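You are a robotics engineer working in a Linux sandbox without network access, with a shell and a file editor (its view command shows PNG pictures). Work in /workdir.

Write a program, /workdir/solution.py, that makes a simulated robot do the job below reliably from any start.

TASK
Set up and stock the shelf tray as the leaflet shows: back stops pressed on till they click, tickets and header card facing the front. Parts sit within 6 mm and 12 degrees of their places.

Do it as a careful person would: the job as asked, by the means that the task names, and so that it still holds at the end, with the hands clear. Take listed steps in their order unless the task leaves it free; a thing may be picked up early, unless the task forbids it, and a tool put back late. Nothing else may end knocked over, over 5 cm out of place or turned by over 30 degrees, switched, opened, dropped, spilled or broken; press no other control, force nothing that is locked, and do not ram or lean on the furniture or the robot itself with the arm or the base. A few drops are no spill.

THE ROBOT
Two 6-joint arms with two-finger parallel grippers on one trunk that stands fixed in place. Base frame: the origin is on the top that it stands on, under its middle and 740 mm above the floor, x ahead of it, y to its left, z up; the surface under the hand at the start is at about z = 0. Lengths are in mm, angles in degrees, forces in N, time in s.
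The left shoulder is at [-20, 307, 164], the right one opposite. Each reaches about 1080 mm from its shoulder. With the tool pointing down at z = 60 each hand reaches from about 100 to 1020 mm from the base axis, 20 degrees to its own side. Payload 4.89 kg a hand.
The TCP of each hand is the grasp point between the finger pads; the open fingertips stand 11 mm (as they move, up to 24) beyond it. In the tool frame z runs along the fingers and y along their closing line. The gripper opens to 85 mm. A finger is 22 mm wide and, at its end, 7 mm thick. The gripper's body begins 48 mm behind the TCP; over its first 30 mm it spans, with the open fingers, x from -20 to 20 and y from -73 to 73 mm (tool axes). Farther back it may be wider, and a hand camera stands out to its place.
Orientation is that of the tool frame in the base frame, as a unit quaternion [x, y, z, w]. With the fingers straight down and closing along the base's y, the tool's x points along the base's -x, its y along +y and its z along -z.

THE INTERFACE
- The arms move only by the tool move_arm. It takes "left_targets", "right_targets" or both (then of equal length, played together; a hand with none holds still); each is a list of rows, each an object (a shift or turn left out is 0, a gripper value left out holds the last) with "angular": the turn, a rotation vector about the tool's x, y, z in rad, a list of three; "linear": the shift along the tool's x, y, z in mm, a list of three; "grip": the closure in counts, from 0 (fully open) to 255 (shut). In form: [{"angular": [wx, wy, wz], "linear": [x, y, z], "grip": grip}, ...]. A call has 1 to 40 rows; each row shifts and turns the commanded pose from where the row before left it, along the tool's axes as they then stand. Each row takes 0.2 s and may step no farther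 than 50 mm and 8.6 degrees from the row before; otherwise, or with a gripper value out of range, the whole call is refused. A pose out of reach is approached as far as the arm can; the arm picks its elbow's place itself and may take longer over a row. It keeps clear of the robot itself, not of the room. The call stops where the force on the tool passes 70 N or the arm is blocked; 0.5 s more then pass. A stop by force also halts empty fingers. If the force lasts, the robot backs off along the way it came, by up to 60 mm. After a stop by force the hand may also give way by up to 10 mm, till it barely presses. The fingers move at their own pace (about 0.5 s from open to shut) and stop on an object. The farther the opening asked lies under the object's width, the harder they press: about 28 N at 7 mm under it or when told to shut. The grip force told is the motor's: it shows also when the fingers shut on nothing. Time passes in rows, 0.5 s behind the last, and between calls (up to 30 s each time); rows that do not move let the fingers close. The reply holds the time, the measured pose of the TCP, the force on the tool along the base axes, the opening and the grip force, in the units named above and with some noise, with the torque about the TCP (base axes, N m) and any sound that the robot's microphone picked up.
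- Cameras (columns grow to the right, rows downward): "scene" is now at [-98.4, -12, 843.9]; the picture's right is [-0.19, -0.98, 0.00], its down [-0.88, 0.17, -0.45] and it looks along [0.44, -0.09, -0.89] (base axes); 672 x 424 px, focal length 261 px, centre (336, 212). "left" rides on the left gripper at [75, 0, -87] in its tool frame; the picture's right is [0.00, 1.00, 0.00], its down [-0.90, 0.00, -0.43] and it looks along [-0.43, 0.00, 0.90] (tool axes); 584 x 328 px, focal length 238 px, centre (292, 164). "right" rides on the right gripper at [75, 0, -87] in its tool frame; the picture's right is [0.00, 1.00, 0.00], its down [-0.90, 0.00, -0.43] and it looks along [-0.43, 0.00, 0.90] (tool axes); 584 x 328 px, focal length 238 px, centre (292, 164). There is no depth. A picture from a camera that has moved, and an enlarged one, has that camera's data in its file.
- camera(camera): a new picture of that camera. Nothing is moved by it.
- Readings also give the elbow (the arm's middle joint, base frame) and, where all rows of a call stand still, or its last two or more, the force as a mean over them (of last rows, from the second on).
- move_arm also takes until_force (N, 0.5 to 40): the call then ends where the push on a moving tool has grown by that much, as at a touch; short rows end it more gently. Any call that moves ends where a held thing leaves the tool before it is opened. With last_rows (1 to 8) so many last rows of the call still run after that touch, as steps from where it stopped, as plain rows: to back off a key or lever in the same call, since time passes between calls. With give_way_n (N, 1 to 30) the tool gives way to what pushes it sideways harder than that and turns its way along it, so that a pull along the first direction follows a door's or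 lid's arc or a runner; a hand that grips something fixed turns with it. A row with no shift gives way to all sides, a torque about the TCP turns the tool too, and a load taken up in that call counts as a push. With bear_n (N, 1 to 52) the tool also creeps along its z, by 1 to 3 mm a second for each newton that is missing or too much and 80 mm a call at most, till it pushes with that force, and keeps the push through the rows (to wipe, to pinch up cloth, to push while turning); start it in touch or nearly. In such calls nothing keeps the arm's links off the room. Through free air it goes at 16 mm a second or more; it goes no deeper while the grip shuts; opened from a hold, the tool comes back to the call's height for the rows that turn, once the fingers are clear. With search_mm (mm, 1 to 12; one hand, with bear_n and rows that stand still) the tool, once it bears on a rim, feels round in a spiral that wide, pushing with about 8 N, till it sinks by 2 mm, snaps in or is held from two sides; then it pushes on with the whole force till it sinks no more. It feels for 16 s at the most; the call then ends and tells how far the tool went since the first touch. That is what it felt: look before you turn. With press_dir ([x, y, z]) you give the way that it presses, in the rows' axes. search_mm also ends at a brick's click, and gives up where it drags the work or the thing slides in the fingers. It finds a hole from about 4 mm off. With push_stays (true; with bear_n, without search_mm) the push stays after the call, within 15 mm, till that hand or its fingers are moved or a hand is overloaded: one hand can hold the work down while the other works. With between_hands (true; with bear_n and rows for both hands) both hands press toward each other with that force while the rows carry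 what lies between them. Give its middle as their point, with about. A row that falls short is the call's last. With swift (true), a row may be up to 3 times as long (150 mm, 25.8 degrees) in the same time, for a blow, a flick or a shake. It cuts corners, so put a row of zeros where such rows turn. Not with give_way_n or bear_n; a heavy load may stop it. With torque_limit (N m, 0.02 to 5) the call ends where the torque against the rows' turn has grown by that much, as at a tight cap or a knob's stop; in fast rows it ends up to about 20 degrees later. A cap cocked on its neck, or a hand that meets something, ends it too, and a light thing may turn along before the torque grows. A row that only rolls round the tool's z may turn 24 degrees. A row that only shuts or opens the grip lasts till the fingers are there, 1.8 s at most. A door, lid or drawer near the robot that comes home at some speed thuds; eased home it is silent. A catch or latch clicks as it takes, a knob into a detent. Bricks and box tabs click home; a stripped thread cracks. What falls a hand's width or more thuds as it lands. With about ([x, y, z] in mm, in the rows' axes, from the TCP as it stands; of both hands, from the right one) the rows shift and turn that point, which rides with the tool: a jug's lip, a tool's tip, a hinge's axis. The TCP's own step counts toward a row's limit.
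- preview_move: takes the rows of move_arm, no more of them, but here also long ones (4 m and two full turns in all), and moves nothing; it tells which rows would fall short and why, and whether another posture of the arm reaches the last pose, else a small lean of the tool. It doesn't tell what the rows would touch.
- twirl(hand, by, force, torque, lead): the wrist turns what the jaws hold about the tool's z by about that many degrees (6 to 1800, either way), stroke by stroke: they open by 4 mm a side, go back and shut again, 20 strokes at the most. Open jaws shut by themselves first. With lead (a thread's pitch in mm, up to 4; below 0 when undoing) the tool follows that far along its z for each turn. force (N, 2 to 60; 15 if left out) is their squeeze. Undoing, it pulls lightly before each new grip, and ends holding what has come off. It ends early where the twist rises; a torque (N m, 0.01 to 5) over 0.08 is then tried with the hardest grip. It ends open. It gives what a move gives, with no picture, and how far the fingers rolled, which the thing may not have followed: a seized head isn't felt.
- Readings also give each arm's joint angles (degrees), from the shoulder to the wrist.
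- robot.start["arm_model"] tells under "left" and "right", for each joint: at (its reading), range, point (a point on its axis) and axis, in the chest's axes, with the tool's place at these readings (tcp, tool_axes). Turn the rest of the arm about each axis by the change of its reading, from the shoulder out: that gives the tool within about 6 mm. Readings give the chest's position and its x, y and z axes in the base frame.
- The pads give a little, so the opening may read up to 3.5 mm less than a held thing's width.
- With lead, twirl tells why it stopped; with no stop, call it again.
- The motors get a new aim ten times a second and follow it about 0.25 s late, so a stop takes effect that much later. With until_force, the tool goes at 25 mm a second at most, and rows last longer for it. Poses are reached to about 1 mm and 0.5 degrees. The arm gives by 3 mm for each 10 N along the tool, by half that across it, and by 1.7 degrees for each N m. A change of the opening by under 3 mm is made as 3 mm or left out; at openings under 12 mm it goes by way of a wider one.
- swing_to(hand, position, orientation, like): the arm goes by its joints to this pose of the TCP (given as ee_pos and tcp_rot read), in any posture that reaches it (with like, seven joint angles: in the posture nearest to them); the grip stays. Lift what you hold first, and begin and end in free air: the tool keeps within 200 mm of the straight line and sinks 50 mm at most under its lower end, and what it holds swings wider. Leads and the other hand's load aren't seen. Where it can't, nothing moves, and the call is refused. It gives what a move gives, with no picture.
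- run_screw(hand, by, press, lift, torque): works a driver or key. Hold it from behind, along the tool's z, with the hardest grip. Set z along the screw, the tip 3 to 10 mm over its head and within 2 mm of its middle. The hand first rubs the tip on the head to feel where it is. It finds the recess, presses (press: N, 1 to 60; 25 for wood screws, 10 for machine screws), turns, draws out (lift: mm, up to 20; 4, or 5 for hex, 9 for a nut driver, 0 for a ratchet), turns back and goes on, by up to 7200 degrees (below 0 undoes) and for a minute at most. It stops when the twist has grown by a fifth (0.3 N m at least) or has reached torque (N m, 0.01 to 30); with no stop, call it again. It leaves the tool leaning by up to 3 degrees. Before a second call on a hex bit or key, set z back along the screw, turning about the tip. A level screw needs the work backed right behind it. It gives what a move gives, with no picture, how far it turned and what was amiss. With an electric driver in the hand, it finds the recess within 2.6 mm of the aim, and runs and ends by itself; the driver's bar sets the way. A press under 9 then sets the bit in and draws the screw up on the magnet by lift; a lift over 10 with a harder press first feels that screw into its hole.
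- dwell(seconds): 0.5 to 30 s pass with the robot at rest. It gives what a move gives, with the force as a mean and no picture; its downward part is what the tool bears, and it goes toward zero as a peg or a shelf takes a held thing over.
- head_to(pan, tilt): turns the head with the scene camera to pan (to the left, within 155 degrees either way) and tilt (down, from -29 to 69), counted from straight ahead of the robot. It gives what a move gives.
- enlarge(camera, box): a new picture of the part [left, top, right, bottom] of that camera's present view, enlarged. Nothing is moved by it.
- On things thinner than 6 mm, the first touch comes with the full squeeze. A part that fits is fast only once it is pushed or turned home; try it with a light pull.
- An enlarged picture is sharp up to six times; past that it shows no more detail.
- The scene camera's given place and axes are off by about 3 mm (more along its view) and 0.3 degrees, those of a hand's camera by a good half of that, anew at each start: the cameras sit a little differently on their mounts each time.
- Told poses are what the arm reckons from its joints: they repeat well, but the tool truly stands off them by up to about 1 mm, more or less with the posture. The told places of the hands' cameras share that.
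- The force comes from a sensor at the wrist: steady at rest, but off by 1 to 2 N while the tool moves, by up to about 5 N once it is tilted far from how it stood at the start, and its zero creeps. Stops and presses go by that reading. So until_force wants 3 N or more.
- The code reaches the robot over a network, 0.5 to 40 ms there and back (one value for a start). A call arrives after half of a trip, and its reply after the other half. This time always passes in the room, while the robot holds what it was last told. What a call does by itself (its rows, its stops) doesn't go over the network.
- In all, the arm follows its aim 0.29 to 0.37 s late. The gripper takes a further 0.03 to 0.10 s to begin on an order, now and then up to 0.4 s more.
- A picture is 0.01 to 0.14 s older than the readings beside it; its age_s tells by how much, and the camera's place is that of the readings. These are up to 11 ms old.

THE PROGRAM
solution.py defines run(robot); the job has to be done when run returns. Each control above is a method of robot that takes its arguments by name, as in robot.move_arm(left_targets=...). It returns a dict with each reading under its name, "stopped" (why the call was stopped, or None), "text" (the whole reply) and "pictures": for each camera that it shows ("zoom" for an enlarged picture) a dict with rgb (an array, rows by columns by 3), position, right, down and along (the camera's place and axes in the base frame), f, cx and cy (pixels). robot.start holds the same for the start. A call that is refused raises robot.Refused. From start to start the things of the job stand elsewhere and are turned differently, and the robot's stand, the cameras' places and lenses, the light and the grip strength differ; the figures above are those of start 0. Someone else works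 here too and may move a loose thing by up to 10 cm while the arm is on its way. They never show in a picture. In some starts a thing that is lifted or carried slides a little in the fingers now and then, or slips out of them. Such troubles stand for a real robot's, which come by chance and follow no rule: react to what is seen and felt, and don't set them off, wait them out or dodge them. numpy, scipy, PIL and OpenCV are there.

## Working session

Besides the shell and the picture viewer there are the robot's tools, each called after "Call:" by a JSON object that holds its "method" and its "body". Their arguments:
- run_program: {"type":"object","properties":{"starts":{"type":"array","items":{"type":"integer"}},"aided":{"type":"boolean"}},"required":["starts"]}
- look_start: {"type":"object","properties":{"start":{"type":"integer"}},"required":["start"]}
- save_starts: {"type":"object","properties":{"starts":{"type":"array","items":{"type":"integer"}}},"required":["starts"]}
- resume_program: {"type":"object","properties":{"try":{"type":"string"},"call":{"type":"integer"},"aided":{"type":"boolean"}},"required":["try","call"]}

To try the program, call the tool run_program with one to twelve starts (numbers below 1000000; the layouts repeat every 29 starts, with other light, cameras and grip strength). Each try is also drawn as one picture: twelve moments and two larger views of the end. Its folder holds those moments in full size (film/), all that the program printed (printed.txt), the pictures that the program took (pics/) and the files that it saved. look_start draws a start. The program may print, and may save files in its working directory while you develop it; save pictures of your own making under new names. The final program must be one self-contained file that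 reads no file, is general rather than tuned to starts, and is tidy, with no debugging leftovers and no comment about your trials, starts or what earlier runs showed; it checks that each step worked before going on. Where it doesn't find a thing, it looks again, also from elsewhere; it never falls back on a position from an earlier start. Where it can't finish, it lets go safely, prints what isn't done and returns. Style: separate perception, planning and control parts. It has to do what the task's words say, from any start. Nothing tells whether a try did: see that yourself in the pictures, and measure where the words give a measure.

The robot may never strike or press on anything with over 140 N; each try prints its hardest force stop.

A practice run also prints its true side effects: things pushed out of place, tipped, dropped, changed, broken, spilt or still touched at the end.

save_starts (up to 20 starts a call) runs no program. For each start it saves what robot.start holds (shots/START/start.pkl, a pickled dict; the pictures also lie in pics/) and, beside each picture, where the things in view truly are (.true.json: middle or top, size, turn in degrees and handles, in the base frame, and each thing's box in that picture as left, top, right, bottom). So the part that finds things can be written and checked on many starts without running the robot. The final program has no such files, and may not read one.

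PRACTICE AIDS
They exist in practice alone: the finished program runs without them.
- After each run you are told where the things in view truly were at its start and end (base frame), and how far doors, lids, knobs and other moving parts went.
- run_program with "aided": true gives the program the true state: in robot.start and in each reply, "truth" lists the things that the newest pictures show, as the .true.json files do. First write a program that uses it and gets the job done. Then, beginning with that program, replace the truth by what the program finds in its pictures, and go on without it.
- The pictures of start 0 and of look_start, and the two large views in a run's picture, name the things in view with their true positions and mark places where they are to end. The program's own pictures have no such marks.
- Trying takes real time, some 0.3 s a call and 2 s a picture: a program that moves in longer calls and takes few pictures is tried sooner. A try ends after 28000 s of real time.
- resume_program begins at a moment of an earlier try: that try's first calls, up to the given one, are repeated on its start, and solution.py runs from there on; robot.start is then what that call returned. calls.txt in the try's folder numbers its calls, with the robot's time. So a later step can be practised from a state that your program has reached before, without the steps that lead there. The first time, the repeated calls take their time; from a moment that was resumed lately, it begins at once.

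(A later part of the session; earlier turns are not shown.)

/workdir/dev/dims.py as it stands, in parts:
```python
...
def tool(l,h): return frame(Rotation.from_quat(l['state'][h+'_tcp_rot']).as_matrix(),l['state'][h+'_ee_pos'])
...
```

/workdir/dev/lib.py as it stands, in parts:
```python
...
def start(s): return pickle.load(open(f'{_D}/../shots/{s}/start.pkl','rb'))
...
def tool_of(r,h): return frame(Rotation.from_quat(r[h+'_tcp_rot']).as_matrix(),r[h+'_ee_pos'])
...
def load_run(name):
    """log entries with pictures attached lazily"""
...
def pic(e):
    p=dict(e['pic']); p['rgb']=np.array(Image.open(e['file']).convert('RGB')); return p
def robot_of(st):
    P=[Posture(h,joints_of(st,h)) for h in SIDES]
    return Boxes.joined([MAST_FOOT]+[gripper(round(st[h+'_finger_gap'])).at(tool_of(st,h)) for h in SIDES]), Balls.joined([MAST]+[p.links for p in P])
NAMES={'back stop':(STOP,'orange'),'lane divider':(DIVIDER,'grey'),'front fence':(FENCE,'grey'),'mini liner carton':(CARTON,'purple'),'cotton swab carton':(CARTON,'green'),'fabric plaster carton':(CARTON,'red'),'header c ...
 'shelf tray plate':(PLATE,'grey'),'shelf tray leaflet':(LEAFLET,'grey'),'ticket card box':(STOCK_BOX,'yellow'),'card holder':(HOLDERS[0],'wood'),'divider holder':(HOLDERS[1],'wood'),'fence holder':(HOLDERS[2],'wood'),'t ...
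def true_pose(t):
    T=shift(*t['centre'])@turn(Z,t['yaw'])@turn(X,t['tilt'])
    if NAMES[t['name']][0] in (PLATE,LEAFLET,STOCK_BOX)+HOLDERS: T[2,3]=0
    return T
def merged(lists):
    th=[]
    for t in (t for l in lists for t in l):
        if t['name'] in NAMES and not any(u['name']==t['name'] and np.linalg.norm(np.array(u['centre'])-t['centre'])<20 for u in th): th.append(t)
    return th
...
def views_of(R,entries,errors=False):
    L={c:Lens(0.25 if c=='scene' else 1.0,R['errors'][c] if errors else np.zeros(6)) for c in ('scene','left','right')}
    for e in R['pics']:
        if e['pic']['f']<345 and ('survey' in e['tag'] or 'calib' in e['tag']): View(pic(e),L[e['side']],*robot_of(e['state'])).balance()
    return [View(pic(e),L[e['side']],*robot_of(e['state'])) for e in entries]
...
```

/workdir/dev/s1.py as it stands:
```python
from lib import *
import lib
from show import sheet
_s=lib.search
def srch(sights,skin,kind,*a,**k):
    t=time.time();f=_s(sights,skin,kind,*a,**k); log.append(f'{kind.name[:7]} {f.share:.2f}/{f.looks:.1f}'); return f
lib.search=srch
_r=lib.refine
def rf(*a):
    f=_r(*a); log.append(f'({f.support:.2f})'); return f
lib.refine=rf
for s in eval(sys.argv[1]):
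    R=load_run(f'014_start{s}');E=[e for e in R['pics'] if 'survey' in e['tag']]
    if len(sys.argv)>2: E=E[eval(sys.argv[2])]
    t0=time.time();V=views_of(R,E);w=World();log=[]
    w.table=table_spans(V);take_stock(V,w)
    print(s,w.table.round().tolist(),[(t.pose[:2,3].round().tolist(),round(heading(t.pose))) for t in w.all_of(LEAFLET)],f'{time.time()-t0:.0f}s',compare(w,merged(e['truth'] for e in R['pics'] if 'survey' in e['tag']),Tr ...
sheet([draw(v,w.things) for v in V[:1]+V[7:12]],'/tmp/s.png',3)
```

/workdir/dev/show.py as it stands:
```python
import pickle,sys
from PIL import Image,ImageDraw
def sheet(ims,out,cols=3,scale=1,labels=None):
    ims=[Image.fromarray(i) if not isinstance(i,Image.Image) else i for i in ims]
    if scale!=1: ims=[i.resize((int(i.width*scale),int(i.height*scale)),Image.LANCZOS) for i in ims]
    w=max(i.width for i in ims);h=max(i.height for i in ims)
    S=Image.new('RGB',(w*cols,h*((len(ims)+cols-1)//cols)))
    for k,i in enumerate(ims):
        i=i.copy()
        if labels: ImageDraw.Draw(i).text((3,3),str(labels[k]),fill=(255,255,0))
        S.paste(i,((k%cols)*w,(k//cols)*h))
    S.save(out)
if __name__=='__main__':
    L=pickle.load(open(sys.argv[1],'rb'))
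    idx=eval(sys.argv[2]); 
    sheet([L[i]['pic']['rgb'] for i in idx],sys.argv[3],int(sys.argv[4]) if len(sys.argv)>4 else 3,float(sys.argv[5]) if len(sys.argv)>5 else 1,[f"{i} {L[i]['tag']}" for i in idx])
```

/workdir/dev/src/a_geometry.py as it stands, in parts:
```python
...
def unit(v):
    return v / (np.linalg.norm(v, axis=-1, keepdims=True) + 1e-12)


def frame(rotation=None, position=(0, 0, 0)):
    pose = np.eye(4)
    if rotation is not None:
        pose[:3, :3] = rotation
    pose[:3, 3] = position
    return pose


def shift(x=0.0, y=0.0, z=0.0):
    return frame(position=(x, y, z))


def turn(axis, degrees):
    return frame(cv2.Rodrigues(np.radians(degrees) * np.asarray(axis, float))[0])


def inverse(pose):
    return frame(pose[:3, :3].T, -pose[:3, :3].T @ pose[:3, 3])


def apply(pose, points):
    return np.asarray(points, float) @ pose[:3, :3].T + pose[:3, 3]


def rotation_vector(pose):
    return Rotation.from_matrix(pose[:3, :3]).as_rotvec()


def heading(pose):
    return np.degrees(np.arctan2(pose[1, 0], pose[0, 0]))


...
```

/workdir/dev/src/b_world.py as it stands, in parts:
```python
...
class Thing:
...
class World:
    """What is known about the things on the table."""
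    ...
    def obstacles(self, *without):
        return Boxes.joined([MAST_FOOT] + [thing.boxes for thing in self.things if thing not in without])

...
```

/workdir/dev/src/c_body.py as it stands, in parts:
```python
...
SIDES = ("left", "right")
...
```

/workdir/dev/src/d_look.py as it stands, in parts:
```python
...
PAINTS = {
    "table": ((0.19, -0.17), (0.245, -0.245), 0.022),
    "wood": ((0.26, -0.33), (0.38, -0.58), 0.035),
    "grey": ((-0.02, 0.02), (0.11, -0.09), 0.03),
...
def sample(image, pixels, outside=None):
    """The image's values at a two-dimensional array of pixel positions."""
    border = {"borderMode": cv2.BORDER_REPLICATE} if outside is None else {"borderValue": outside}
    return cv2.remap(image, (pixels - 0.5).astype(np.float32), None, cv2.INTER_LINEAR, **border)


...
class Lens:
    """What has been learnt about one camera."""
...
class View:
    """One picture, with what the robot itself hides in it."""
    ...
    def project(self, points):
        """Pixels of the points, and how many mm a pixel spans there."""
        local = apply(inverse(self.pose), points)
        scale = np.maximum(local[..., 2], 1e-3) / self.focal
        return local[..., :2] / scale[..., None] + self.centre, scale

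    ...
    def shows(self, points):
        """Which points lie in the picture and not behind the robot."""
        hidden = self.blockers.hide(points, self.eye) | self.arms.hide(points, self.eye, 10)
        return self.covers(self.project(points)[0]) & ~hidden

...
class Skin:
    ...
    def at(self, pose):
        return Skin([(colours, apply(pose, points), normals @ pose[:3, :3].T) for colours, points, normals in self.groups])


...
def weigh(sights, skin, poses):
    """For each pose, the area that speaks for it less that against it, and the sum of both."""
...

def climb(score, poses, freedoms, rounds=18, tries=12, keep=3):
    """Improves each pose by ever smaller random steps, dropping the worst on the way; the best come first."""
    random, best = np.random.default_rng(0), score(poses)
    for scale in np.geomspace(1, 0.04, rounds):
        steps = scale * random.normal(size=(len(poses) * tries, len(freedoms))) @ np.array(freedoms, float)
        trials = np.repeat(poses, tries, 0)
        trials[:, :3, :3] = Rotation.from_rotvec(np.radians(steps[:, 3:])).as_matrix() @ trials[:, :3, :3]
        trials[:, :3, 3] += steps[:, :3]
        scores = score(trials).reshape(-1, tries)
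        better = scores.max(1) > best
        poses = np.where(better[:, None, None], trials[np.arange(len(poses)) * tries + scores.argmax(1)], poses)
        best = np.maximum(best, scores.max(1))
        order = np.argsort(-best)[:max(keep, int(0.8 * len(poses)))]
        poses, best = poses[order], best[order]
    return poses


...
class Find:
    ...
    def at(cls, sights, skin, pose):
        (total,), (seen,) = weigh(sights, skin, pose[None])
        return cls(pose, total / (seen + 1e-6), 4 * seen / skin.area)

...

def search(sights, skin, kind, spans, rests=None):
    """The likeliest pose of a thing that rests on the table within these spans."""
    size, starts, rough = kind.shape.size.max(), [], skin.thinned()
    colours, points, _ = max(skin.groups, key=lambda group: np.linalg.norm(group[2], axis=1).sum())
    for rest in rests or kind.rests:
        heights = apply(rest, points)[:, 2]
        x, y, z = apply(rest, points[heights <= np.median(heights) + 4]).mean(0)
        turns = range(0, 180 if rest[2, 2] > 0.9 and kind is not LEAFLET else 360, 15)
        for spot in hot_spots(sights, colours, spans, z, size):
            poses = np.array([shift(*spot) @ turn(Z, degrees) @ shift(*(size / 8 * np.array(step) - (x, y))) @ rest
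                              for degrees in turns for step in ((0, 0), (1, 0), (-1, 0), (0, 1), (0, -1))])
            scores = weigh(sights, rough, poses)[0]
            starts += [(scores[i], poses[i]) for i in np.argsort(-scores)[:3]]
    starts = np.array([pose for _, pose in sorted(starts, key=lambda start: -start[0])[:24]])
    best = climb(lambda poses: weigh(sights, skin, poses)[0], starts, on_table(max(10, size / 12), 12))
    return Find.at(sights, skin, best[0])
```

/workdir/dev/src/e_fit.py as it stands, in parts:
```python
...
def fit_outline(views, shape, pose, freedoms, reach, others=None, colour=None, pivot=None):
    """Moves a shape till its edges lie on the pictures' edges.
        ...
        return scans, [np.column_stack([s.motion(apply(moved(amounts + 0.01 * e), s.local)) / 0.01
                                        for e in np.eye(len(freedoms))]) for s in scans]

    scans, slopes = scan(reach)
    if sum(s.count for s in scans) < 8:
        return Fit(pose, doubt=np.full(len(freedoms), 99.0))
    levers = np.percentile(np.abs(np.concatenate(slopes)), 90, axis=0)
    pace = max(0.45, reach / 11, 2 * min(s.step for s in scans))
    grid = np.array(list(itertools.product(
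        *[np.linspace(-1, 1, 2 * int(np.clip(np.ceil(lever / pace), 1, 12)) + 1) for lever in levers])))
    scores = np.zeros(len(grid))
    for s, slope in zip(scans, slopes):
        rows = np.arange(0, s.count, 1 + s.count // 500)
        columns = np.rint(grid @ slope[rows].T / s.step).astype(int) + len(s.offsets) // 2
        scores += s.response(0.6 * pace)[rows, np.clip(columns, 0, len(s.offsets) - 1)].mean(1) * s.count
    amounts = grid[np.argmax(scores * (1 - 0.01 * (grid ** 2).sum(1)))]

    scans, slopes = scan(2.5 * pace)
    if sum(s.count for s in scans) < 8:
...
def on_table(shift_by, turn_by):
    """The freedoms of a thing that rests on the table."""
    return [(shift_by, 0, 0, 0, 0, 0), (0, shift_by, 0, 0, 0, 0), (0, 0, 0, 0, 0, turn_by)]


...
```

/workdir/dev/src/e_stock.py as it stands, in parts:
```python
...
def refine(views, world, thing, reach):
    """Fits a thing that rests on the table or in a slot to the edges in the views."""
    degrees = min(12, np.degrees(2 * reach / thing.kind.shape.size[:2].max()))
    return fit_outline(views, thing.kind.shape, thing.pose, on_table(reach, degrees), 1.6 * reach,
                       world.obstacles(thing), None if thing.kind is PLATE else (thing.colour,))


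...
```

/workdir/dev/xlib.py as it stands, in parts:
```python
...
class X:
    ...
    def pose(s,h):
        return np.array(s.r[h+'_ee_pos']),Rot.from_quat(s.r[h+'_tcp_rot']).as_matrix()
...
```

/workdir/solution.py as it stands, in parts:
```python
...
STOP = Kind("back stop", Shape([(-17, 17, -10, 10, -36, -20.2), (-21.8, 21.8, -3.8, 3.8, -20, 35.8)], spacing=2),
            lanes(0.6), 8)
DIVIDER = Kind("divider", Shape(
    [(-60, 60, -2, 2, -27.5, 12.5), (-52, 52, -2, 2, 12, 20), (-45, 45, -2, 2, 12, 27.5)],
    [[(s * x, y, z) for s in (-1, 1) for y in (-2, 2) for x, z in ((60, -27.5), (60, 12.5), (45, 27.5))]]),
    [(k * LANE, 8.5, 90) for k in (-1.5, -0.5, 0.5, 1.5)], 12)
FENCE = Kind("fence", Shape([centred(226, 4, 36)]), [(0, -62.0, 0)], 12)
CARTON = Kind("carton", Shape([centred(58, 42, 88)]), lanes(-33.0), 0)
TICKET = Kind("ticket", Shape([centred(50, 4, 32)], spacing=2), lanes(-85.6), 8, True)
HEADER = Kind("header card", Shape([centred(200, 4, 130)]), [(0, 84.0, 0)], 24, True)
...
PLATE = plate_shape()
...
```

```bash
cd /workdir/dev && python3 - <<'EOF'
p='src/d_look.py'
s=open(p).read()
s=s.replace('"table": ((0.19, -0.17), (0.245, -0.245), 0.022)','"table": ((0.175, -0.15), (0.245, -0.225), 0.022)')
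s=s.replace('"wood": ((0.26, -0.33), (0.38, -0.58), 0.035)','"wood": ((0.23, -0.295), (0.38, -0.56), 0.03)')
s=s.replace('''def climb(''','''def merit(sights, skin, poses):
    """Rewards poses that explain much and are contradicted little."""
    total, seen = weigh(sights, skin, poses)
    return total * np.abs(total) / (seen + 1e-6)


def climb(''')
s=s.replace("scores = weigh(sights, rough, poses)[0]\n","scores = merit(sights, rough, poses)\n").replace("np.argsort(-scores)[:3]]","np.argsort(-scores)[:2]]").replace("-start[0])[:24]","-start[0])[:30]")
s=s.replace("climb(lambda poses: weigh(sights, skin, poses)[0], starts,","climb(functools.partial(merit, sights, skin), starts,")
open(p,'w').write(s)
EOF
python3 s1.py 2,3,5,10,17,8,26,12; echo; python3 s1.py 2,3,5,10,17,8,26,12 'slice(0,7)' | grep -v '^    ' | cut -c1-90
```

```text
2 [[-50.0, 815.0], [-755.0, 650.0]] [([657.0, 12.0], -94)] 9s 
     leaflet 0.98/1.5 stock b 0.91/0.3 stock b 0.86/0.2 plate 0.97/9.0 (0.64) (0.70) (0.67) (0.77) (0.79) (0.78) header  0.76/3.1 carton 0.87/2.0 carton 0.84/3.4 carton 0.93/4.6 divider 0.91/6.1 fence h 0.77/4.9 ticket  0.67/3.8 back st 0.90/3.6 back st 0.87/3.4 back st 0.79/3.3
3 [[-55.0, 815.0], [-805.0, 605.0]] [([661.0, -57.0], -90)] 10s BAD red_carton:30/120 BAD red_carton:23/112
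     leaflet 0.98/1.8 stock b 0.94/0.3 stock b 0.89/0.2 plate 0.98/8.9 (0.67) (0.67) (0.68) (0.81) (0.82) (0.81) header  0.81/3.2 carton 0.86/2.4 carton 0.90/2.2 carton 0.47/3.6 divider 0.87/5.9 fence h 0.85/5.7 ticket  0.85/3.3 back st 0.95/4.6 back st 0.94/4.5 back st 0.93/3.7
5 [[-60.0, 800.0], [-605.0, 800.0]] [([671.0, 202.0], -93)] 10s BAD back_stop:1/168
     leaflet 0.97/1.2 stock b 0.94/0.2 stock b 0.88/0.3 plate 0.96/9.1 (0.75) (0.76) (0.79) (0.69) (0.62) (0.69) header  0.86/1.4 carton 0.98/3.0 carton 0.93/3.3 carton 0.99/4.1 divider 0.87/5.3 fence h 0.85/5.3 ticket  0.97/3.9 back st 0.94/3.8 back st 0.86/3.0 back st 0.96/2.0
10 [[-105.0, 755.0], [-705.0, 705.0]] [([618.0, -27.0], -85)] 9s BAD purple_carton:4/8 MISS green carton BAD back_stop:2/168 MISS green carton
     leaflet 0.98/1.9 stock b 0.91/0.4 stock b 0.91/0.4 plate 1.00/8.7 (0.79) (0.74) (0.82) (0.62) (0.63) (0.66) header  0.81/3.8 carton 0.96/1.1 carton 0.27/0.8 carton 0.96/4.7 divider 0.91/4.2 fence h 0.90/5.9 ticket  0.71/4.4 back st 0.99/7.0 back st 0.99/6.2 back st 0.89/5.6
17 [[-65.0, 795.0], [-705.0, 700.0]] [([673.0, 113.0], -95)] 9s purple_carton:7/1
     leaflet 0.87/1.2 stock b 0.93/0.3 stock b 0.87/0.3 plate 1.00/9.1 (0.79) (0.77) (0.74) (0.69) (0.69) (0.67) header  0.88/3.6 carton 0.92/3.1 carton 0.89/2.6 carton 0.98/4.4 divider 0.94/6.1 fence h 0.90/5.7 ticket  0.82/4.4 back st 0.99/5.5 back st 0.97/3.4 back st 0.95/3.4
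8 [[-60.0, 810.0], [-510.0, 905.0]] [([665.0, 131.0], -92)] 9s 
     leaflet 0.97/1.5 stock b 0.92/0.3 stock b 0.92/0.2 plate 0.98/8.4 (0.78) (0.78) (0.83) (0.71) (0.67) (0.67) header  0.80/4.4 carton 0.93/1.7 carton 0.86/2.3 carton 0.96/4.6 divider 0.94/4.4 fence h 0.85/5.5 ticket  0.92/5.9 back st 1.00/4.1 back st 0.99/2.5 back st 0.99/2.2
26 [[-60.0, 805.0], [-505.0, 910.0]] [([644.0, 279.0], -89)] 10s 
     leaflet 0.98/1.7 stock b 0.86/0.3 stock b 0.94/0.1 plate 0.99/7.6 (0.71) (0.84) (0.83) (0.60) (0.73) (0.76) header  0.76/3.7 carton 0.87/3.3 carton 0.86/4.2 carton 0.94/3.7 divider 0.94/4.6 fence h 0.85/5.6 ticket  0.91/5.6 back st 0.99/4.2 back st 1.00/3.6 back st 0.99/1.8
12 [[-65.0, 800.0], [-905.0, 510.0]] [([665.0, -123.0], -90)] 10s 
     leaflet 0.97/2.1 stock b 0.95/0.3 stock b 0.85/0.2 plate 0.95/8.6 (0.77) (0.78) (0.76) (0.69) (0.69) (0.69) header  0.86/2.3 carton 0.96/2.9 carton 0.97/1.5 carton 0.95/2.4 divider 0.81/5.8 fence h 0.81/6.0 ticket  0.88/2.6 back st 0.90/4.0 back st 0.87/3.7 back st 0.70/2.7

2 [[-50.0, 815.0], [-750.0, 650.0]] [([681.0, 6.0], -97)] 6s BAD plate:9/0 BAD divider:9/0
3 [[-55.0, 815.0], [-800.0, 600.0]] [([679.0, -60.0], -93)] 6s plate:6/0 BAD divider:9/0 B
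5 [[-60.0, 800.0], [-605.0, 795.0]] [([685.0, 206.0], -91)] 8s purple_ticket:8/1 green_tic
10 [[-105.0, 755.0], [-700.0, 695.0]] [([633.0, -30.0], -87)] 6s purple_carton:8/0 purple_
17 [[-65.0, 795.0], [-705.0, 690.0]] [([684.0, 77.0], -91)] 7s plate:6/0 BAD divider:9/1 B
8 [[-60.0, 810.0], [-500.0, 905.0]] [([688.0, 133.0], -94)] 6s divider:7/1 divider:7/1 div
26 [[-60.0, 805.0], [-495.0, 910.0]] [([651.0, 290.0], -94)] 7s plate:8/0 BAD divider:12/1
12 [[-65.0, 800.0], [-890.0, 510.0]] [([675.0, -128.0], -95)] 7s BAD plate:9/0 BAD divider
```

```bash
cd /workdir/dev && cat > s3.py <<'EOF'
from lib import *
from show import sheet
best={}
for s in (2,3,8,12,17,26):
    R=load_run(f'014_start{s}');E=[e for e in R['pics'] if 'file' in e]
    for e in E:
        v=None
        for t in e['truth']:
            if t['name'] in NAMES and NAMES[t['name']][0] in (TICKET,HEADER,CARTON):
                k,c=NAMES[t['name']];T=true_pose(t)
                if v is None: v=View(dict(e['pic'],rgb=np.zeros((328,584,3) if e['side']!='scene' else (424,672,3),np.uint8)),Lens(1,R['errors'][e['side']]),*robot_of(e['state']))
                for sg in (-1,1):
                    p,sc=v.project(T[:3,3]); q=(sg*T[:3,1])@unit(v.eye-T[:3,3])/sc*v.shows(apply(T,k.shape.corners)).mean()**3
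                    if q>best.get((k.name,c,sg),(0,))[0]: best[k.name,c,sg]=(q,s,e,T,k,R['errors'])
ims=[];lab=[]
for key,(q,s,e,T,k,err) in sorted(best.items()):
    v=View(pic(e),Lens(1,err[e['side']]),None,None);sg=key[2];L,D,H=k.shape.size
    xs,zs=np.meshgrid(np.linspace(-L*.6,L*.6,240)*-sg,np.linspace(H*.6,-H*.6,int(min(240*H/L,240))))
    ims.append(sample(v.rgb,v.project(apply(T,np.stack([xs,0*xs+sg*D/2,zs],-1)))[0]));lab.append(f'{key} {q:.1f} {s}#{e["n"]}')
sheet(ims,'/tmp/s.png',6,1,lab)
R=load_run('014_start17');print(R['log'][40]['state'].keys())
EOF
python3 s3.py; grep -ho "heard[^|]*" ../runs/014_start*/printed.txt | sort | uniq -c
```

```text
dict_keys(['stopped', 'text', 't', 'left_ee_pos', 'left_tcp_rot', 'left_force', 'left_torque', 'left_finger_gap', 'left_grasp_force', 'left_joint angles', 'left_elbow', 'right_ee_pos', 'right_tcp_rot', 'right_force', 'right_torque', 'right_finger_gap', 'right_grasp_force', 'right_joint angles', 'right_elbow', "right joints allow a turn about the tool's z of", 'chest position', 'chest axes', 'head pan, tilt'])
      1 heard: crack
      3 heard: snap
     17 heard: snap 
      2 heard: thud 
```

View /tmp/s.png

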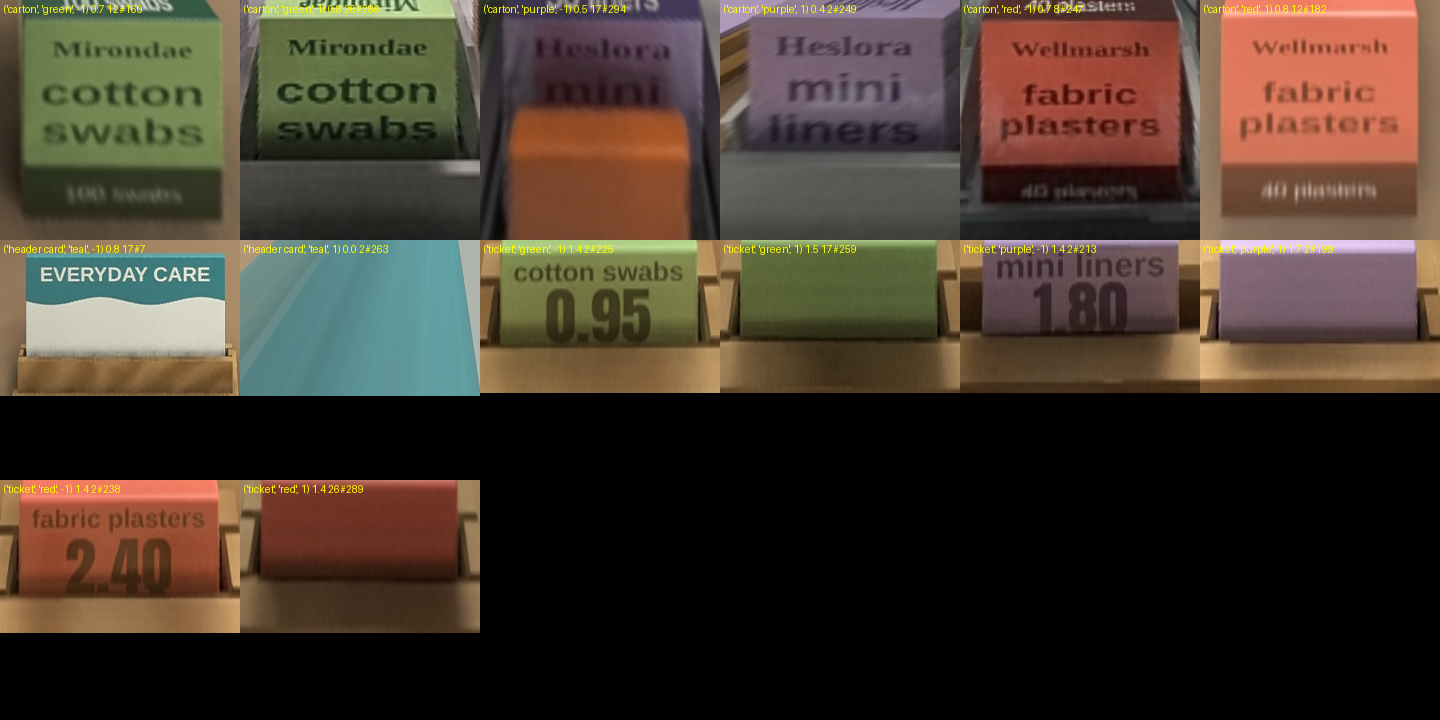

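```bash
cd /workdir/dev
python3 - <<'EOF'
p='src/d_look.py'
s=open(p).read()
s=s.replace('''    best = climb(functools.partial(merit, sights, skin), starts, on_table(max(10, size / 12), 12))
    return Find.at(sights, skin, best[0])
''','''    best = climb(functools.partial(merit, sights, skin), starts, on_table(max(10, size / 12), 12))[0]
    return polish(sights, skin, best, size, (0, 0, 0, 90, 180, 180, 180, 270))
''')
s=s.replace('''def search(sights''','''def polish(sights, skin, pose, size, turns=(0, 0, 0)):
    """The likeliest pose on the table near the given one, which is also tried turned on the spot."""
    starts = np.array([shift(*pose[:3, 3]) @ turn(Z, degrees) @ frame(pose[:3, :3]) for degrees in turns])
    best = climb(functools.partial(merit, sights, skin), starts, on_table(max(6, size / 20), 8), keep=len(turns))
    return Find.at(sights, skin, best[0])


def search(sights''')
open(p,'w').write(s)
p='src/e_fit.py'
s=open(p).read()
s=s.replace('''    grid = np.array(list(itertools.product(
        *[np.linspace(-1, 1, 2 * int(np.clip(np.ceil(lever / pace), 1, 12)) + 1) for lever in levers])))
''','''    most = {3: 12, 4: 4}.get(len(freedoms), 1)
    grid = np.array(list(itertools.product(
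        *[np.linspace(-1, 1, 2 * int(np.clip(np.ceil(lever / pace), 1, most)) + 1) for lever in levers])))
    pace = max(pace, levers.max() / most / 2)
''')
open(p,'w').write(s)
EOF
cat > m1.py <<'EOF'
from lib import *
import collections
def world_at(R,e,base):
    w=World();w.table=np.array([(-60,800),(-900,900.)])
    for t in merged([e['truth']]+[[t for t in base if NAMES[t['name']][0] in HOLDERS+(PLATE,)]]):
        k,c=NAMES[t['name']];x=Thing(k,c,true_pose(t));x.t=t;w.things.append(x)
    return w
if __name__=='__main__':
  S=collections.defaultdict(list)
  for s in eval(sys.argv[1]):
    R=load_run(f'014_start{s}');E=[e for e in R['pics'] if 'file' in e];base=merged(e['truth'] for e in E)
    L=views_of(R,[[e for e in E if e['side']==c][0] for c in SIDES],True);L=dict(zip(SIDES,(v.lens for v in L)))
    rng=np.random.default_rng(s)
    for e in E:
        if e['side']=='scene' or not ('find_part' in e['tag'] or 'find_spot' in e['tag']): continue
        v=View(pic(e),L[e['side']],*robot_of(e['state']));w=world_at(R,e,base);tool=tool_of(e['state'],e['side'])
        parts=[x for x in w.things if x.kind in (STOP,DIVIDER,FENCE,CARTON,TICKET,HEADER)]
        if not parts: continue
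        if 'find_part' in e['tag']:
            p=min(parts,key=lambda x:np.linalg.norm((x.pose[:3,3]-tool[:3,3])[:2]));T=p.pose.copy()
            if p.kind is DIVIDER: T[2,3]=35.5
            p.pose=shift(*rng.uniform(-2.5,2.5,2))@T@turn(T[2,:3],rng.uniform(-1,1))
            f=refine([v],w,p,4);d=tool[:3,:3].T@(f.pose[:3,3]-T[:3,3])
            S['hover '+p.kind.name+(' lying' if not p.upright else '')].append((*d[:2],(heading(f.pose)-heading(T)+90)%180-90,f.support,*f.doubt[:2]))
        else:
            p=min(parts,key=lambda x:np.linalg.norm(x.pose[:3,3]-tool[:3,3]));T=p.pose.copy()
            if np.linalg.norm(T[:3,3]-tool[:3,3])>100: continue
            off=inverse(tool)@T;off[1,3]=0;T=tool@off
            st=tool@shift(rng.uniform(-2,2),0,rng.uniform(-8,8))@off
            f=fit_outline([v],p.kind.shape,st,[(4,0,0,0,0,0),(0,0,10,0,0,0),(0,0,0,0,5,0)],10,None,(p.colour,),tool)
            d=tool[:3,:3].T@(f.pose[:3,3]-T[:3,3])
            S['hand '+p.kind.name].append((d[0],d[2],np.degrees(rotation_vector(inverse(tool)@f.pose@inverse(T)@tool))[1],f.support,*f.doubt))
            pl=w.plate
            if np.linalg.norm((pl.pose-T)[:2,3])<160:
                f=fit_outline([v],PLATE.shape,pl.pose@shift(*rng.uniform(-1.5,1.5,2)),on_table(2.5,.6)+[(0,0,1.5,0,0,0)],4,w.obstacles(pl))
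                S[f'plate {s} {e["side"]}'].append((*(f.pose-pl.pose)[:3,3],heading(f.pose)-heading(pl.pose),f.support,*f.doubt[:2]))
  np.set_printoptions(linewidth=200,suppress=True)
  for k,v in sorted(S.items()):
    v=np.array(v);print(f'{k:24}',len(v),'med',np.median(v,0).round(2),'sd',v.std(0).round(2)[:4],'max',np.abs(v-np.median(v,0)).max(0).round(1)[:4])
EOF
time python3 m1.py 2,3,5,8,10,12,17,26
```

```text
hand back stop           34 med [-1.31  1.51  0.29  0.48  1.32  1.6   1.09] sd [1.52 2.29 1.01 0.09] max [3.5 7.5 2.8 0.3]
hand carton              18 med [-1.65  1.54  0.22  0.51  0.54  0.69  0.56] sd [1.83 1.51 1.42 0.08] max [5.2 3.4 3.7 0.2]
hand divider             26 med [ 0.02 -0.21  0.17  0.31  2.04  4.14  2.37] sd [2.44 6.08 1.63 0.07] max [ 8.  16.6  5.4  0.2]
hand fence               5 med [-0.88  5.36 -0.52  0.31  4.    8.02  4.77] sd [1.45 2.73 1.1  0.04] max [3.4 5.1 2.3 0.1]
hand header card         5 med [-0.07 -1.05 -0.81  0.72  3.97  5.7   4.23] sd [1.23 4.7  1.47 0.16] max [ 2.2 10.2  3.3  0.4]
hand ticket              15 med [-0.81  0.98 -0.59  0.59  1.38  1.68  1.12] sd [1.1  1.61 1.73 0.09] max [2.4 3.8 4.5 0.2]
hover back stop          23 med [ 0.   -0.1  -0.19  0.59  0.16  0.23] sd [0.6  0.69 0.32 0.02] max [1.5 2.  0.7 0. ]
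hover back stop lying    11 med [-0.46 -0.08  0.15  0.7   0.14  0.14] sd [0.44 0.42 0.22 0.03] max [1.4 0.8 0.5 0.1]
hover carton             26 med [-0.12 -0.22 -0.02  0.64  0.17  0.19] sd [0.51 0.66 0.37 0.13] max [1.3 1.5 0.8 0.3]
hover divider            28 med [-0.24 -0.12 -0.03  0.86  0.55  0.18] sd [0.89 1.17 0.41 0.12] max [3.1 6.  1.6 0.6]
hover fence              6 med [ 0.12 -0.01  0.    0.94  0.27  1.9 ] sd [0.73 0.71 0.19 0.01] max [1.3 1.6 0.4 0. ]
hover header card        5 med [-0.62  0.25 -0.03  0.91  0.27  0.7 ] sd [0.38 0.76 0.36 0.03] max [0.8 1.4 0.7 0.1]
hover ticket             17 med [ 0.05  0.22 -0.16  0.73  0.14  0.17] sd [0.76 0.55 0.32 0.13] max [1.7 1.2 0.6 0.3]
plate 10 left            5 med [-0.75 -0.55 -0.2   0.05  0.77  0.14  0.13] sd [0.26 0.1  0.07 0.06] max [0.6 0.2 0.2 0.1]
plate 12 left            1 med [-0.    0.42 -0.01  0.31  0.8   0.12  0.13] sd [0. 0. 0. 0.] max [0. 0. 0. 0.]
plate 12 right           9 med [-0.04 -0.34 -0.04 -0.63  0.7   0.14  0.17] sd [0.44 0.46 0.29 0.28] max [1.2 0.9 0.6 0.8]
plate 17 left            8 med [ 0.56 -0.68  0.16 -0.19  0.75  0.14  0.17] sd [0.55 0.23 0.27 0.2 ] max [1.6 0.4 0.7 0.6]
plate 17 right           7 med [ 0.83 -0.43 -0.39 -0.38  0.72  0.2   0.2 ] sd [0.54 0.45 0.41 0.08] max [1.  0.9 1.  0.2]
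plate 2 left             9 med [-0.73 -0.12 -0.4  -0.02  0.77  0.1   0.13] sd [0.28 0.32 0.22 0.04] max [0.7 0.6 0.4 0.1]
plate 2 right            5 med [ 0.42  0.53 -0.61  0.    0.7   0.19  0.18] sd [0.16 0.73 0.46 0.06] max [0.3 1.1 0.9 0.1]
plate 26 left            11 med [ 0.85 -0.22  0.43  0.04  0.8   0.14  0.14] sd [0.27 0.42 0.4  0.04] max [0.9 1.  1.2 0.1]
plate 26 right           4 med [-0.18 -0.96  0.03  0.1   0.65  0.24  0.27] sd [0.27 0.88 0.19 0.11] max [0.4 1.  0.3 0.2]
plate 3 left             2 med [-0.26 -0.38 -0.03  0.34  0.84  0.13  0.13] sd [0.01 0.18 0.11 0.03] max [0.  0.2 0.1 0. ]
plate 5 left             7 med [ 1.51  0.3  -0.22 -0.35  0.82  0.15  0.14] sd [0.66 0.68 0.33 0.06] max [1.4 1.5 0.7 0.1]
plate 5 right            7 med [ 0.61  0.69  0.39 -0.22  0.71  0.18  0.18] sd [0.19 0.15 0.58 0.04] max [0.5 0.3 1.3 0.1]
plate 8 left             11 med [ 0.45 -0.92  0.46  0.1   0.81  0.16  0.14] sd [0.54 0.63 0.42 0.06] max [1.3 1.9 0.9 0.1]
plate 8 right            3 med [ 0.44  0.32 -0.33 -0.28  0.74  0.25  0.23] sd [0.53 0.45 0.21 0.08] max [1.1 0.7 0.3 0.2]
real	0m24.586s
user	0m43.571s
sys	0m1.082s
```

```bash
cd /workdir/dev && grep -h "in hand" ../runs/014_start*/printed.txt | grep SLID; cat > m2.py <<'EOF'
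from m1 import *
from show import sheet
R=load_run('014_start17');E=[e for e in R['pics'] if 'file' in e];base=merged(e['truth'] for e in E);ims=[];seen=collections.Counter();lab=[]
for e in E:
    if 'find_spot' in e['tag']:
        v=views_of(R,[e],True)[0];w=world_at(R,e,base);tool=tool_of(e['state'],e['side'])
        p=min([x for x in w.things if x.kind in (STOP,DIVIDER,FENCE,CARTON,TICKET,HEADER)],key=lambda x:np.linalg.norm(x.pose[:3,3]-tool[:3,3]))
        seen[p.kind]+=1
        if seen[p.kind]==(3 if p.kind is STOP else 1): ims.append(v.rgb);lab.append(f"{e['n']} {p.name}")
sheet(ims,'/tmp/s.png',3,1,lab)
EOF
python3 m2.py
```

```text
   in hand: off by [-1.7 -0.5 11.8] tilt 0 yaw 28.0 28 SLID
   in hand: off by [-0.2 -0.2  4.4] tilt 0 yaw -88.0 -88 SLID
   in hand: off by [-0.1 -0.1  5.4] tilt 0 yaw -88.0 -88 SLID
   in hand: off by [-0.2 -0.4  4.5] tilt 0 yaw 92.0 92 SLID
   in hand: off by [-0.4 -0.5  2.4] tilt 0 yaw 91.0 91 SLID
   in hand: off by [-0.4  0.3  4.6] tilt 0 yaw 91.0 92 SLID
   in hand: off by [-0.8  0.2  2.7] tilt 3 yaw 0.0 0 SLID
   in hand: off by [-1.5  0.1  3.4] tilt 4 yaw -123.0 -123 SLID
   in hand: off by [-0.2  0.2 14.7] tilt 0 yaw 59.0 60 SLID
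```

View /tmp/s.png

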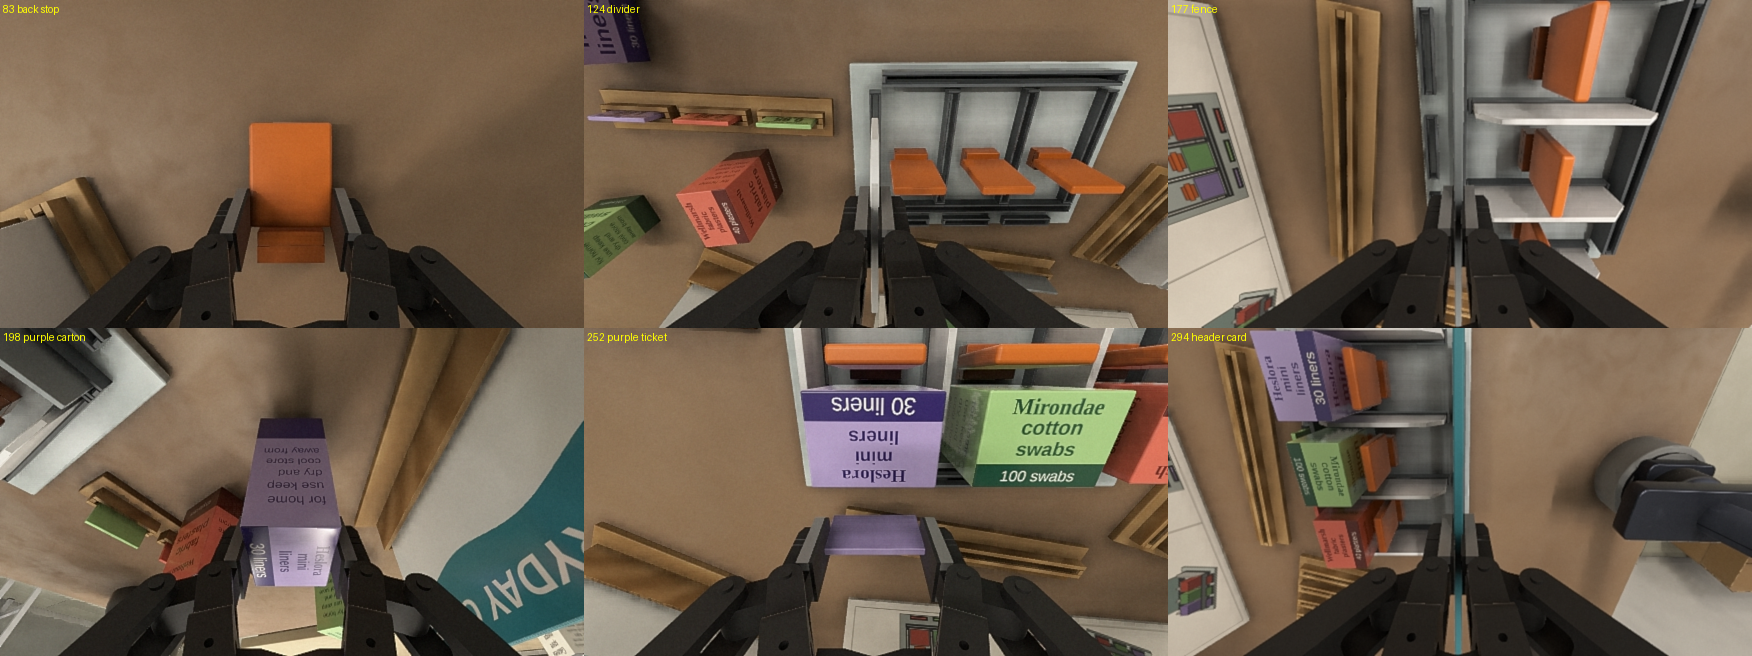

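```bash
cd /workdir/dev && cat > m3.py <<'EOF'
from m1 import *
S=collections.defaultdict(list)
np.set_printoptions(linewidth=200,suppress=True)
for s in eval(sys.argv[1]):
    R=load_run(f'014_start{s}');E=[e for e in R['pics'] if 'file' in e];base=merged(e['truth'] for e in E)
    L=views_of(R,[[e for e in E if e['side']==c][0] for c in SIDES],True);L=dict(zip(SIDES,(v.lens for v in L)))
    for a,b in zip(E,E[1:]):
        if a['tag'].startswith('take<pick') and 'find_spot' in b['tag']:
            res=[];tr=[]
            for e in (a,b):
                v=View(pic(e),L[e['side']],*robot_of(e['state']));w=world_at(R,e,base);tool=tool_of(e['state'],e['side'])
                P=[x for x in w.things if x.kind in (STOP,DIVIDER,FENCE,CARTON,TICKET,HEADER)]
                if not P: break
                p=min(P,key=lambda x:np.linalg.norm(x.pose[:3,3]-tool[:3,3]))
                if np.linalg.norm(p.pose[:3,3]-tool[:3,3])>100: break
                tr.append(inverse(tool)@p.pose)
                if e is a: off=tr[0].copy();off[1,3]=0;p0=p
                if p.kind is not p0.kind: break
                down=-tool[2,:3]
                st=tool@off if e is a else tool@shift(*(7*down))@res[0][0]
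                f=fit_outline([v],p.kind.shape,st,[(1,0,0,0,0,0),(*(down*(2 if e is a else 11)),0,0,0),(0,0,0,0,1 if e is a else 6,0)],4 if e is a else 12,None,(p.colour,),tool@shift(z=12))
                res.append((inverse(tool)@f.pose,f))
            if len(res)==2:
                d=(res[1][0]-res[0][0])[:3,3];t=(tr[1]-tr[0])[:3,3];rot=np.degrees(rotation_vector(res[1][0]@inverse(res[0][0])))[1];trot=np.degrees(rotation_vector(tr[1]@inverse(tr[0])))[1]
                S[p.kind.name].append(((d-t)[0],(d-t)[2],rot-trot,res[1][1].support,*res[1][1].doubt))
                if np.linalg.norm(t)>2 or np.linalg.norm(d)>2.5 or abs(rot)>1.5: print(s,b['n'],p.name,'true',t.round(1),round(trot,1),'seen',d.round(1),round(rot,1),res[1][1].doubt.round(1))
for k,v in sorted(S.items()):
    v=np.array(v);print(f'{k:24}',len(v),'med',np.median(v,0).round(2),'sd',v.std(0).round(2)[:4])
EOF
time python3 m3.py 2,3,5,8,10,12,17,26
```

```text
2 51 back stop true [ 0.  -0.3  0.3] -0.2 seen [-1.3  0.   1.2] -2.1 [0.9 1.3 1.5]
2 98 divider true [-0.8 -0.7  2.2] 0.0 seen [0.9 0.  7.5] 1.6 [0.8 1.9 3.2]
2 111 divider true [0.3 0.3 0.4] -0.2 seen [ 0.7  0.  -3. ] 1.1 [0.9 1.9 3.4]
2 137 divider true [ 0.1 -0.2 -0.6] -0.2 seen [1.2 0.  6.2] 2.5 [0.7 1.9 3.3]
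2 150 fence true [-0.4  0.9 -0.7] 0.1 seen [ 1.1 -0.   0. ] 3.2 [1.  7.9 5.3]
2 258 header card true [-0.  -0.4  0.8] -0.4 seen [-0.9 -0.  13.1] -0.8 [1.  7.2 5.1]
3 51 back stop true [-0.8 -0.2 -0.4] 0.1 seen [-1.9  0.   3.5] -3.3 [0.9 1.8 1.2]
3 66 back stop true [-0.5  0.6 -0.2] 0.3 seen [-3.7  0.   1.1] -6.6 [0.9 1.2 1.2]
5 51 back stop true [ 0.7 -0.4 -0.2] -0.0 seen [-2.7  0.  13.5] -4.9 [0.9 2.7 1.3]
5 149 divider true [-0.6 -0.3 -0.1] 0.5 seen [ 0.8 -0.  -0.4] 2.1 [0.9 3.2 4.6]
5 163 fence true [1.4 0.4 0.1] 0.1 seen [-0.  -0.   5.3] -0.1 [1.  9.3 5.7]
5 244 red carton true [-0.2 -0.7 -0.9] -0.2 seen [-2.9 -0.   2.1] -2.3 [0.5 0.6 0.5]
5 299 header card true [0.3 0.2 0.7] -0.0 seen [-0.7  0.   7.9] -0.7 [1.  5.6 4.8]
8 51 back stop true [1.2 0.5 0.3] -0.1 seen [-1.7 -0.   8. ] -2.8 [0.9 2.4 1.2]
8 82 back stop true [1.4 0.7 0.8] -0.0 seen [-3.1 -0.   2.4] -1.4 [0.3 0.8 0.4]
8 95 back stop true [0.1 0.5 0.2] -0.4 seen [-2.   0.   9.4] -3.7 [0.9 2.4 1.4]
8 136 divider true [-0.7  0.7  0.4] -0.0 seen [ 1.5 -0.  -2.4] 2.7 [0.6 1.1 2.2]
8 149 divider true [-1.   1.2 -0.5] 0.2 seen [ 1.3  0.  -2.4] 2.2 [0.5 1.2 2.2]
8 188 green carton true [ 0.9 -0.6  0.1] -0.0 seen [-4.5  0.   2.9] -5.3 [0.7 0.7 0.6]
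8 229 green ticket true [-0.3 -0.5 -0.1] -0.0 seen [-0.4  0.   3.6] -1.7 [0.9 1.2 1.1]
8 242 red ticket true [-0.2 -0.5 -1.1] -0.1 seen [ 0.7  0.  -1. ] 3.3 [0.8 1.1 1. ]
8 256 header card true [ 0.6  0.1 -0.6] -0.5 seen [0.6 0.  2.4] 0.6 [1.  7.2 5.4]
10 51 back stop true [-0.3 -1.   0.7] 0.1 seen [ 0.1 -0.   0.3] 3.2 [0.7 0.6 2.7]
10 64 back stop true [ 0.2 -0.   0.1] -0.0 seen [-1.2 -0.   6.3] -1.8 [0.9 2.  1.1]
10 92 back stop true [0.1 0.5 0.2] -0.4 seen [-0.7  0.   3.3] -1.0 [0.9 1.7 1. ]
10 175 divider true [-0.2  0.3  0.5] -0.1 seen [ 0.7  0.  11.9] 1.5 [0.9 3.7 4.5]
12 51 back stop true [-0.3  0.4  0.2] 0.1 seen [-3.1 -0.   1.4] -6.6 [0.9 1.1 1.3]
12 149 fence true [-0.2 -0.1 -0.2] 0.1 seen [-0.1  0.   6.6] -0.4 [1.  8.1 5.5]
12 175 green carton true [ 1.  -0.4  0.3] -0.2 seen [-3.8 -0.   2.7] -3.0 [0.5 0.8 0.5]
17 51 back stop true [-0.  -0.   4.7] -0.3 seen [-2.7  0.   5.3] -4.6 [0.9 1.3 1.3]
17 109 back stop true [0.7 0.6 5.1] 0.2 seen [-0.4 -0.   7. ] -0.7 [0.9 2.2 1.2]
17 163 divider true [-1.   0.3 -0.5] -0.1 seen [0.9 0.  0.7] 2.0 [0.9 3.  4. ]
17 177 fence true [ 0.5  0.7 -0.3] 0.1 seen [0.1 0.  4. ] 0.2 [1.  7.9 5.4]
17 225 green carton true [-0.  -0.7  4.1] -0.1 seen [-0.  -0.   4.5] 0.5 [0.5 0.8 0.8]
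17 279 red ticket true [-0.2 -0.3  2.9] 0.5 seen [0.  0.  2.7] 1.1 [0.9 1.2 1.1]
17 294 header card true [-0.2  0.7  4.6] 0.3 seen [-2.9  0.  12.9] -2.9 [1.  6.7 5.2]
26 78 back stop true [-0.5 -0.4 -0.7] 0.0 seen [-0.7  0.   3.9] -1.5 [0.9 1.6 1. ]
26 106 back stop true [-0.8  0.3  1.3] 0.2 seen [-0.3 -0.   1.4] -4.7 [0.8 0.4 1.9]
26 119 back stop true [-0.3  0.5  0.3] -0.2 seen [-1.6 -0.   0.3] -3.0 [0.8 1.1 1.2]
26 134 divider true [-0.2  0.8 -0.2] 0.1 seen [-1.6 -0.  11.3] -3.4 [0.9 3.7 2.4]
26 160 divider true [ 0.  -0.7  0.4] 0.1 seen [-1.1 -0.   8. ] -2.2 [0.9 4.4 2.4]
26 173 divider true [-0.9  0.9  3.7] -0.1 seen [ 2.3  0.  -4.2] 2.8 [0.7 0.9 1.4]
26 186 fence true [ 0.3  0.8 -0.2] -0.2 seen [-0.4  0.   8.3] -1.0 [1.  7.6 5.2]
26 309 header card true [-0.8  1.6  0.6] 0.1 seen [ 1.  -0.  -3.2] 1.1 [1.  6.7 5.2]
back stop                34 med [-0.59  0.58 -0.72  0.47  0.82  1.16  1.13] sd [1.26 3.07 2.16 0.09]
carton                   18 med [-0.64  0.56  0.08  0.53  0.47  0.64  0.6 ] sd [1.63 0.96 1.54 0.1 ]
divider                  26 med [0.34 0.57 0.63 0.32 0.92 2.42 1.97] sd [1.16 4.21 1.39 0.07]
fence                    5 med [-0.45  5.16 -0.22  0.37  1.    7.94  5.43] sd [0.95 2.62 1.41 0.07]
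header card              5 med [-0.87  7.19 -0.41  0.55  1.    6.67  5.16] sd [1.48 5.48 1.56 0.13]
ticket                   15 med [-0.06  0.44 -0.43  0.59  0.86  1.06  0.93] sd [0.58 1.17 1.47 0.1 ]
real	0m15.476s
user	0m18.165s
sys	0m0.674s
```

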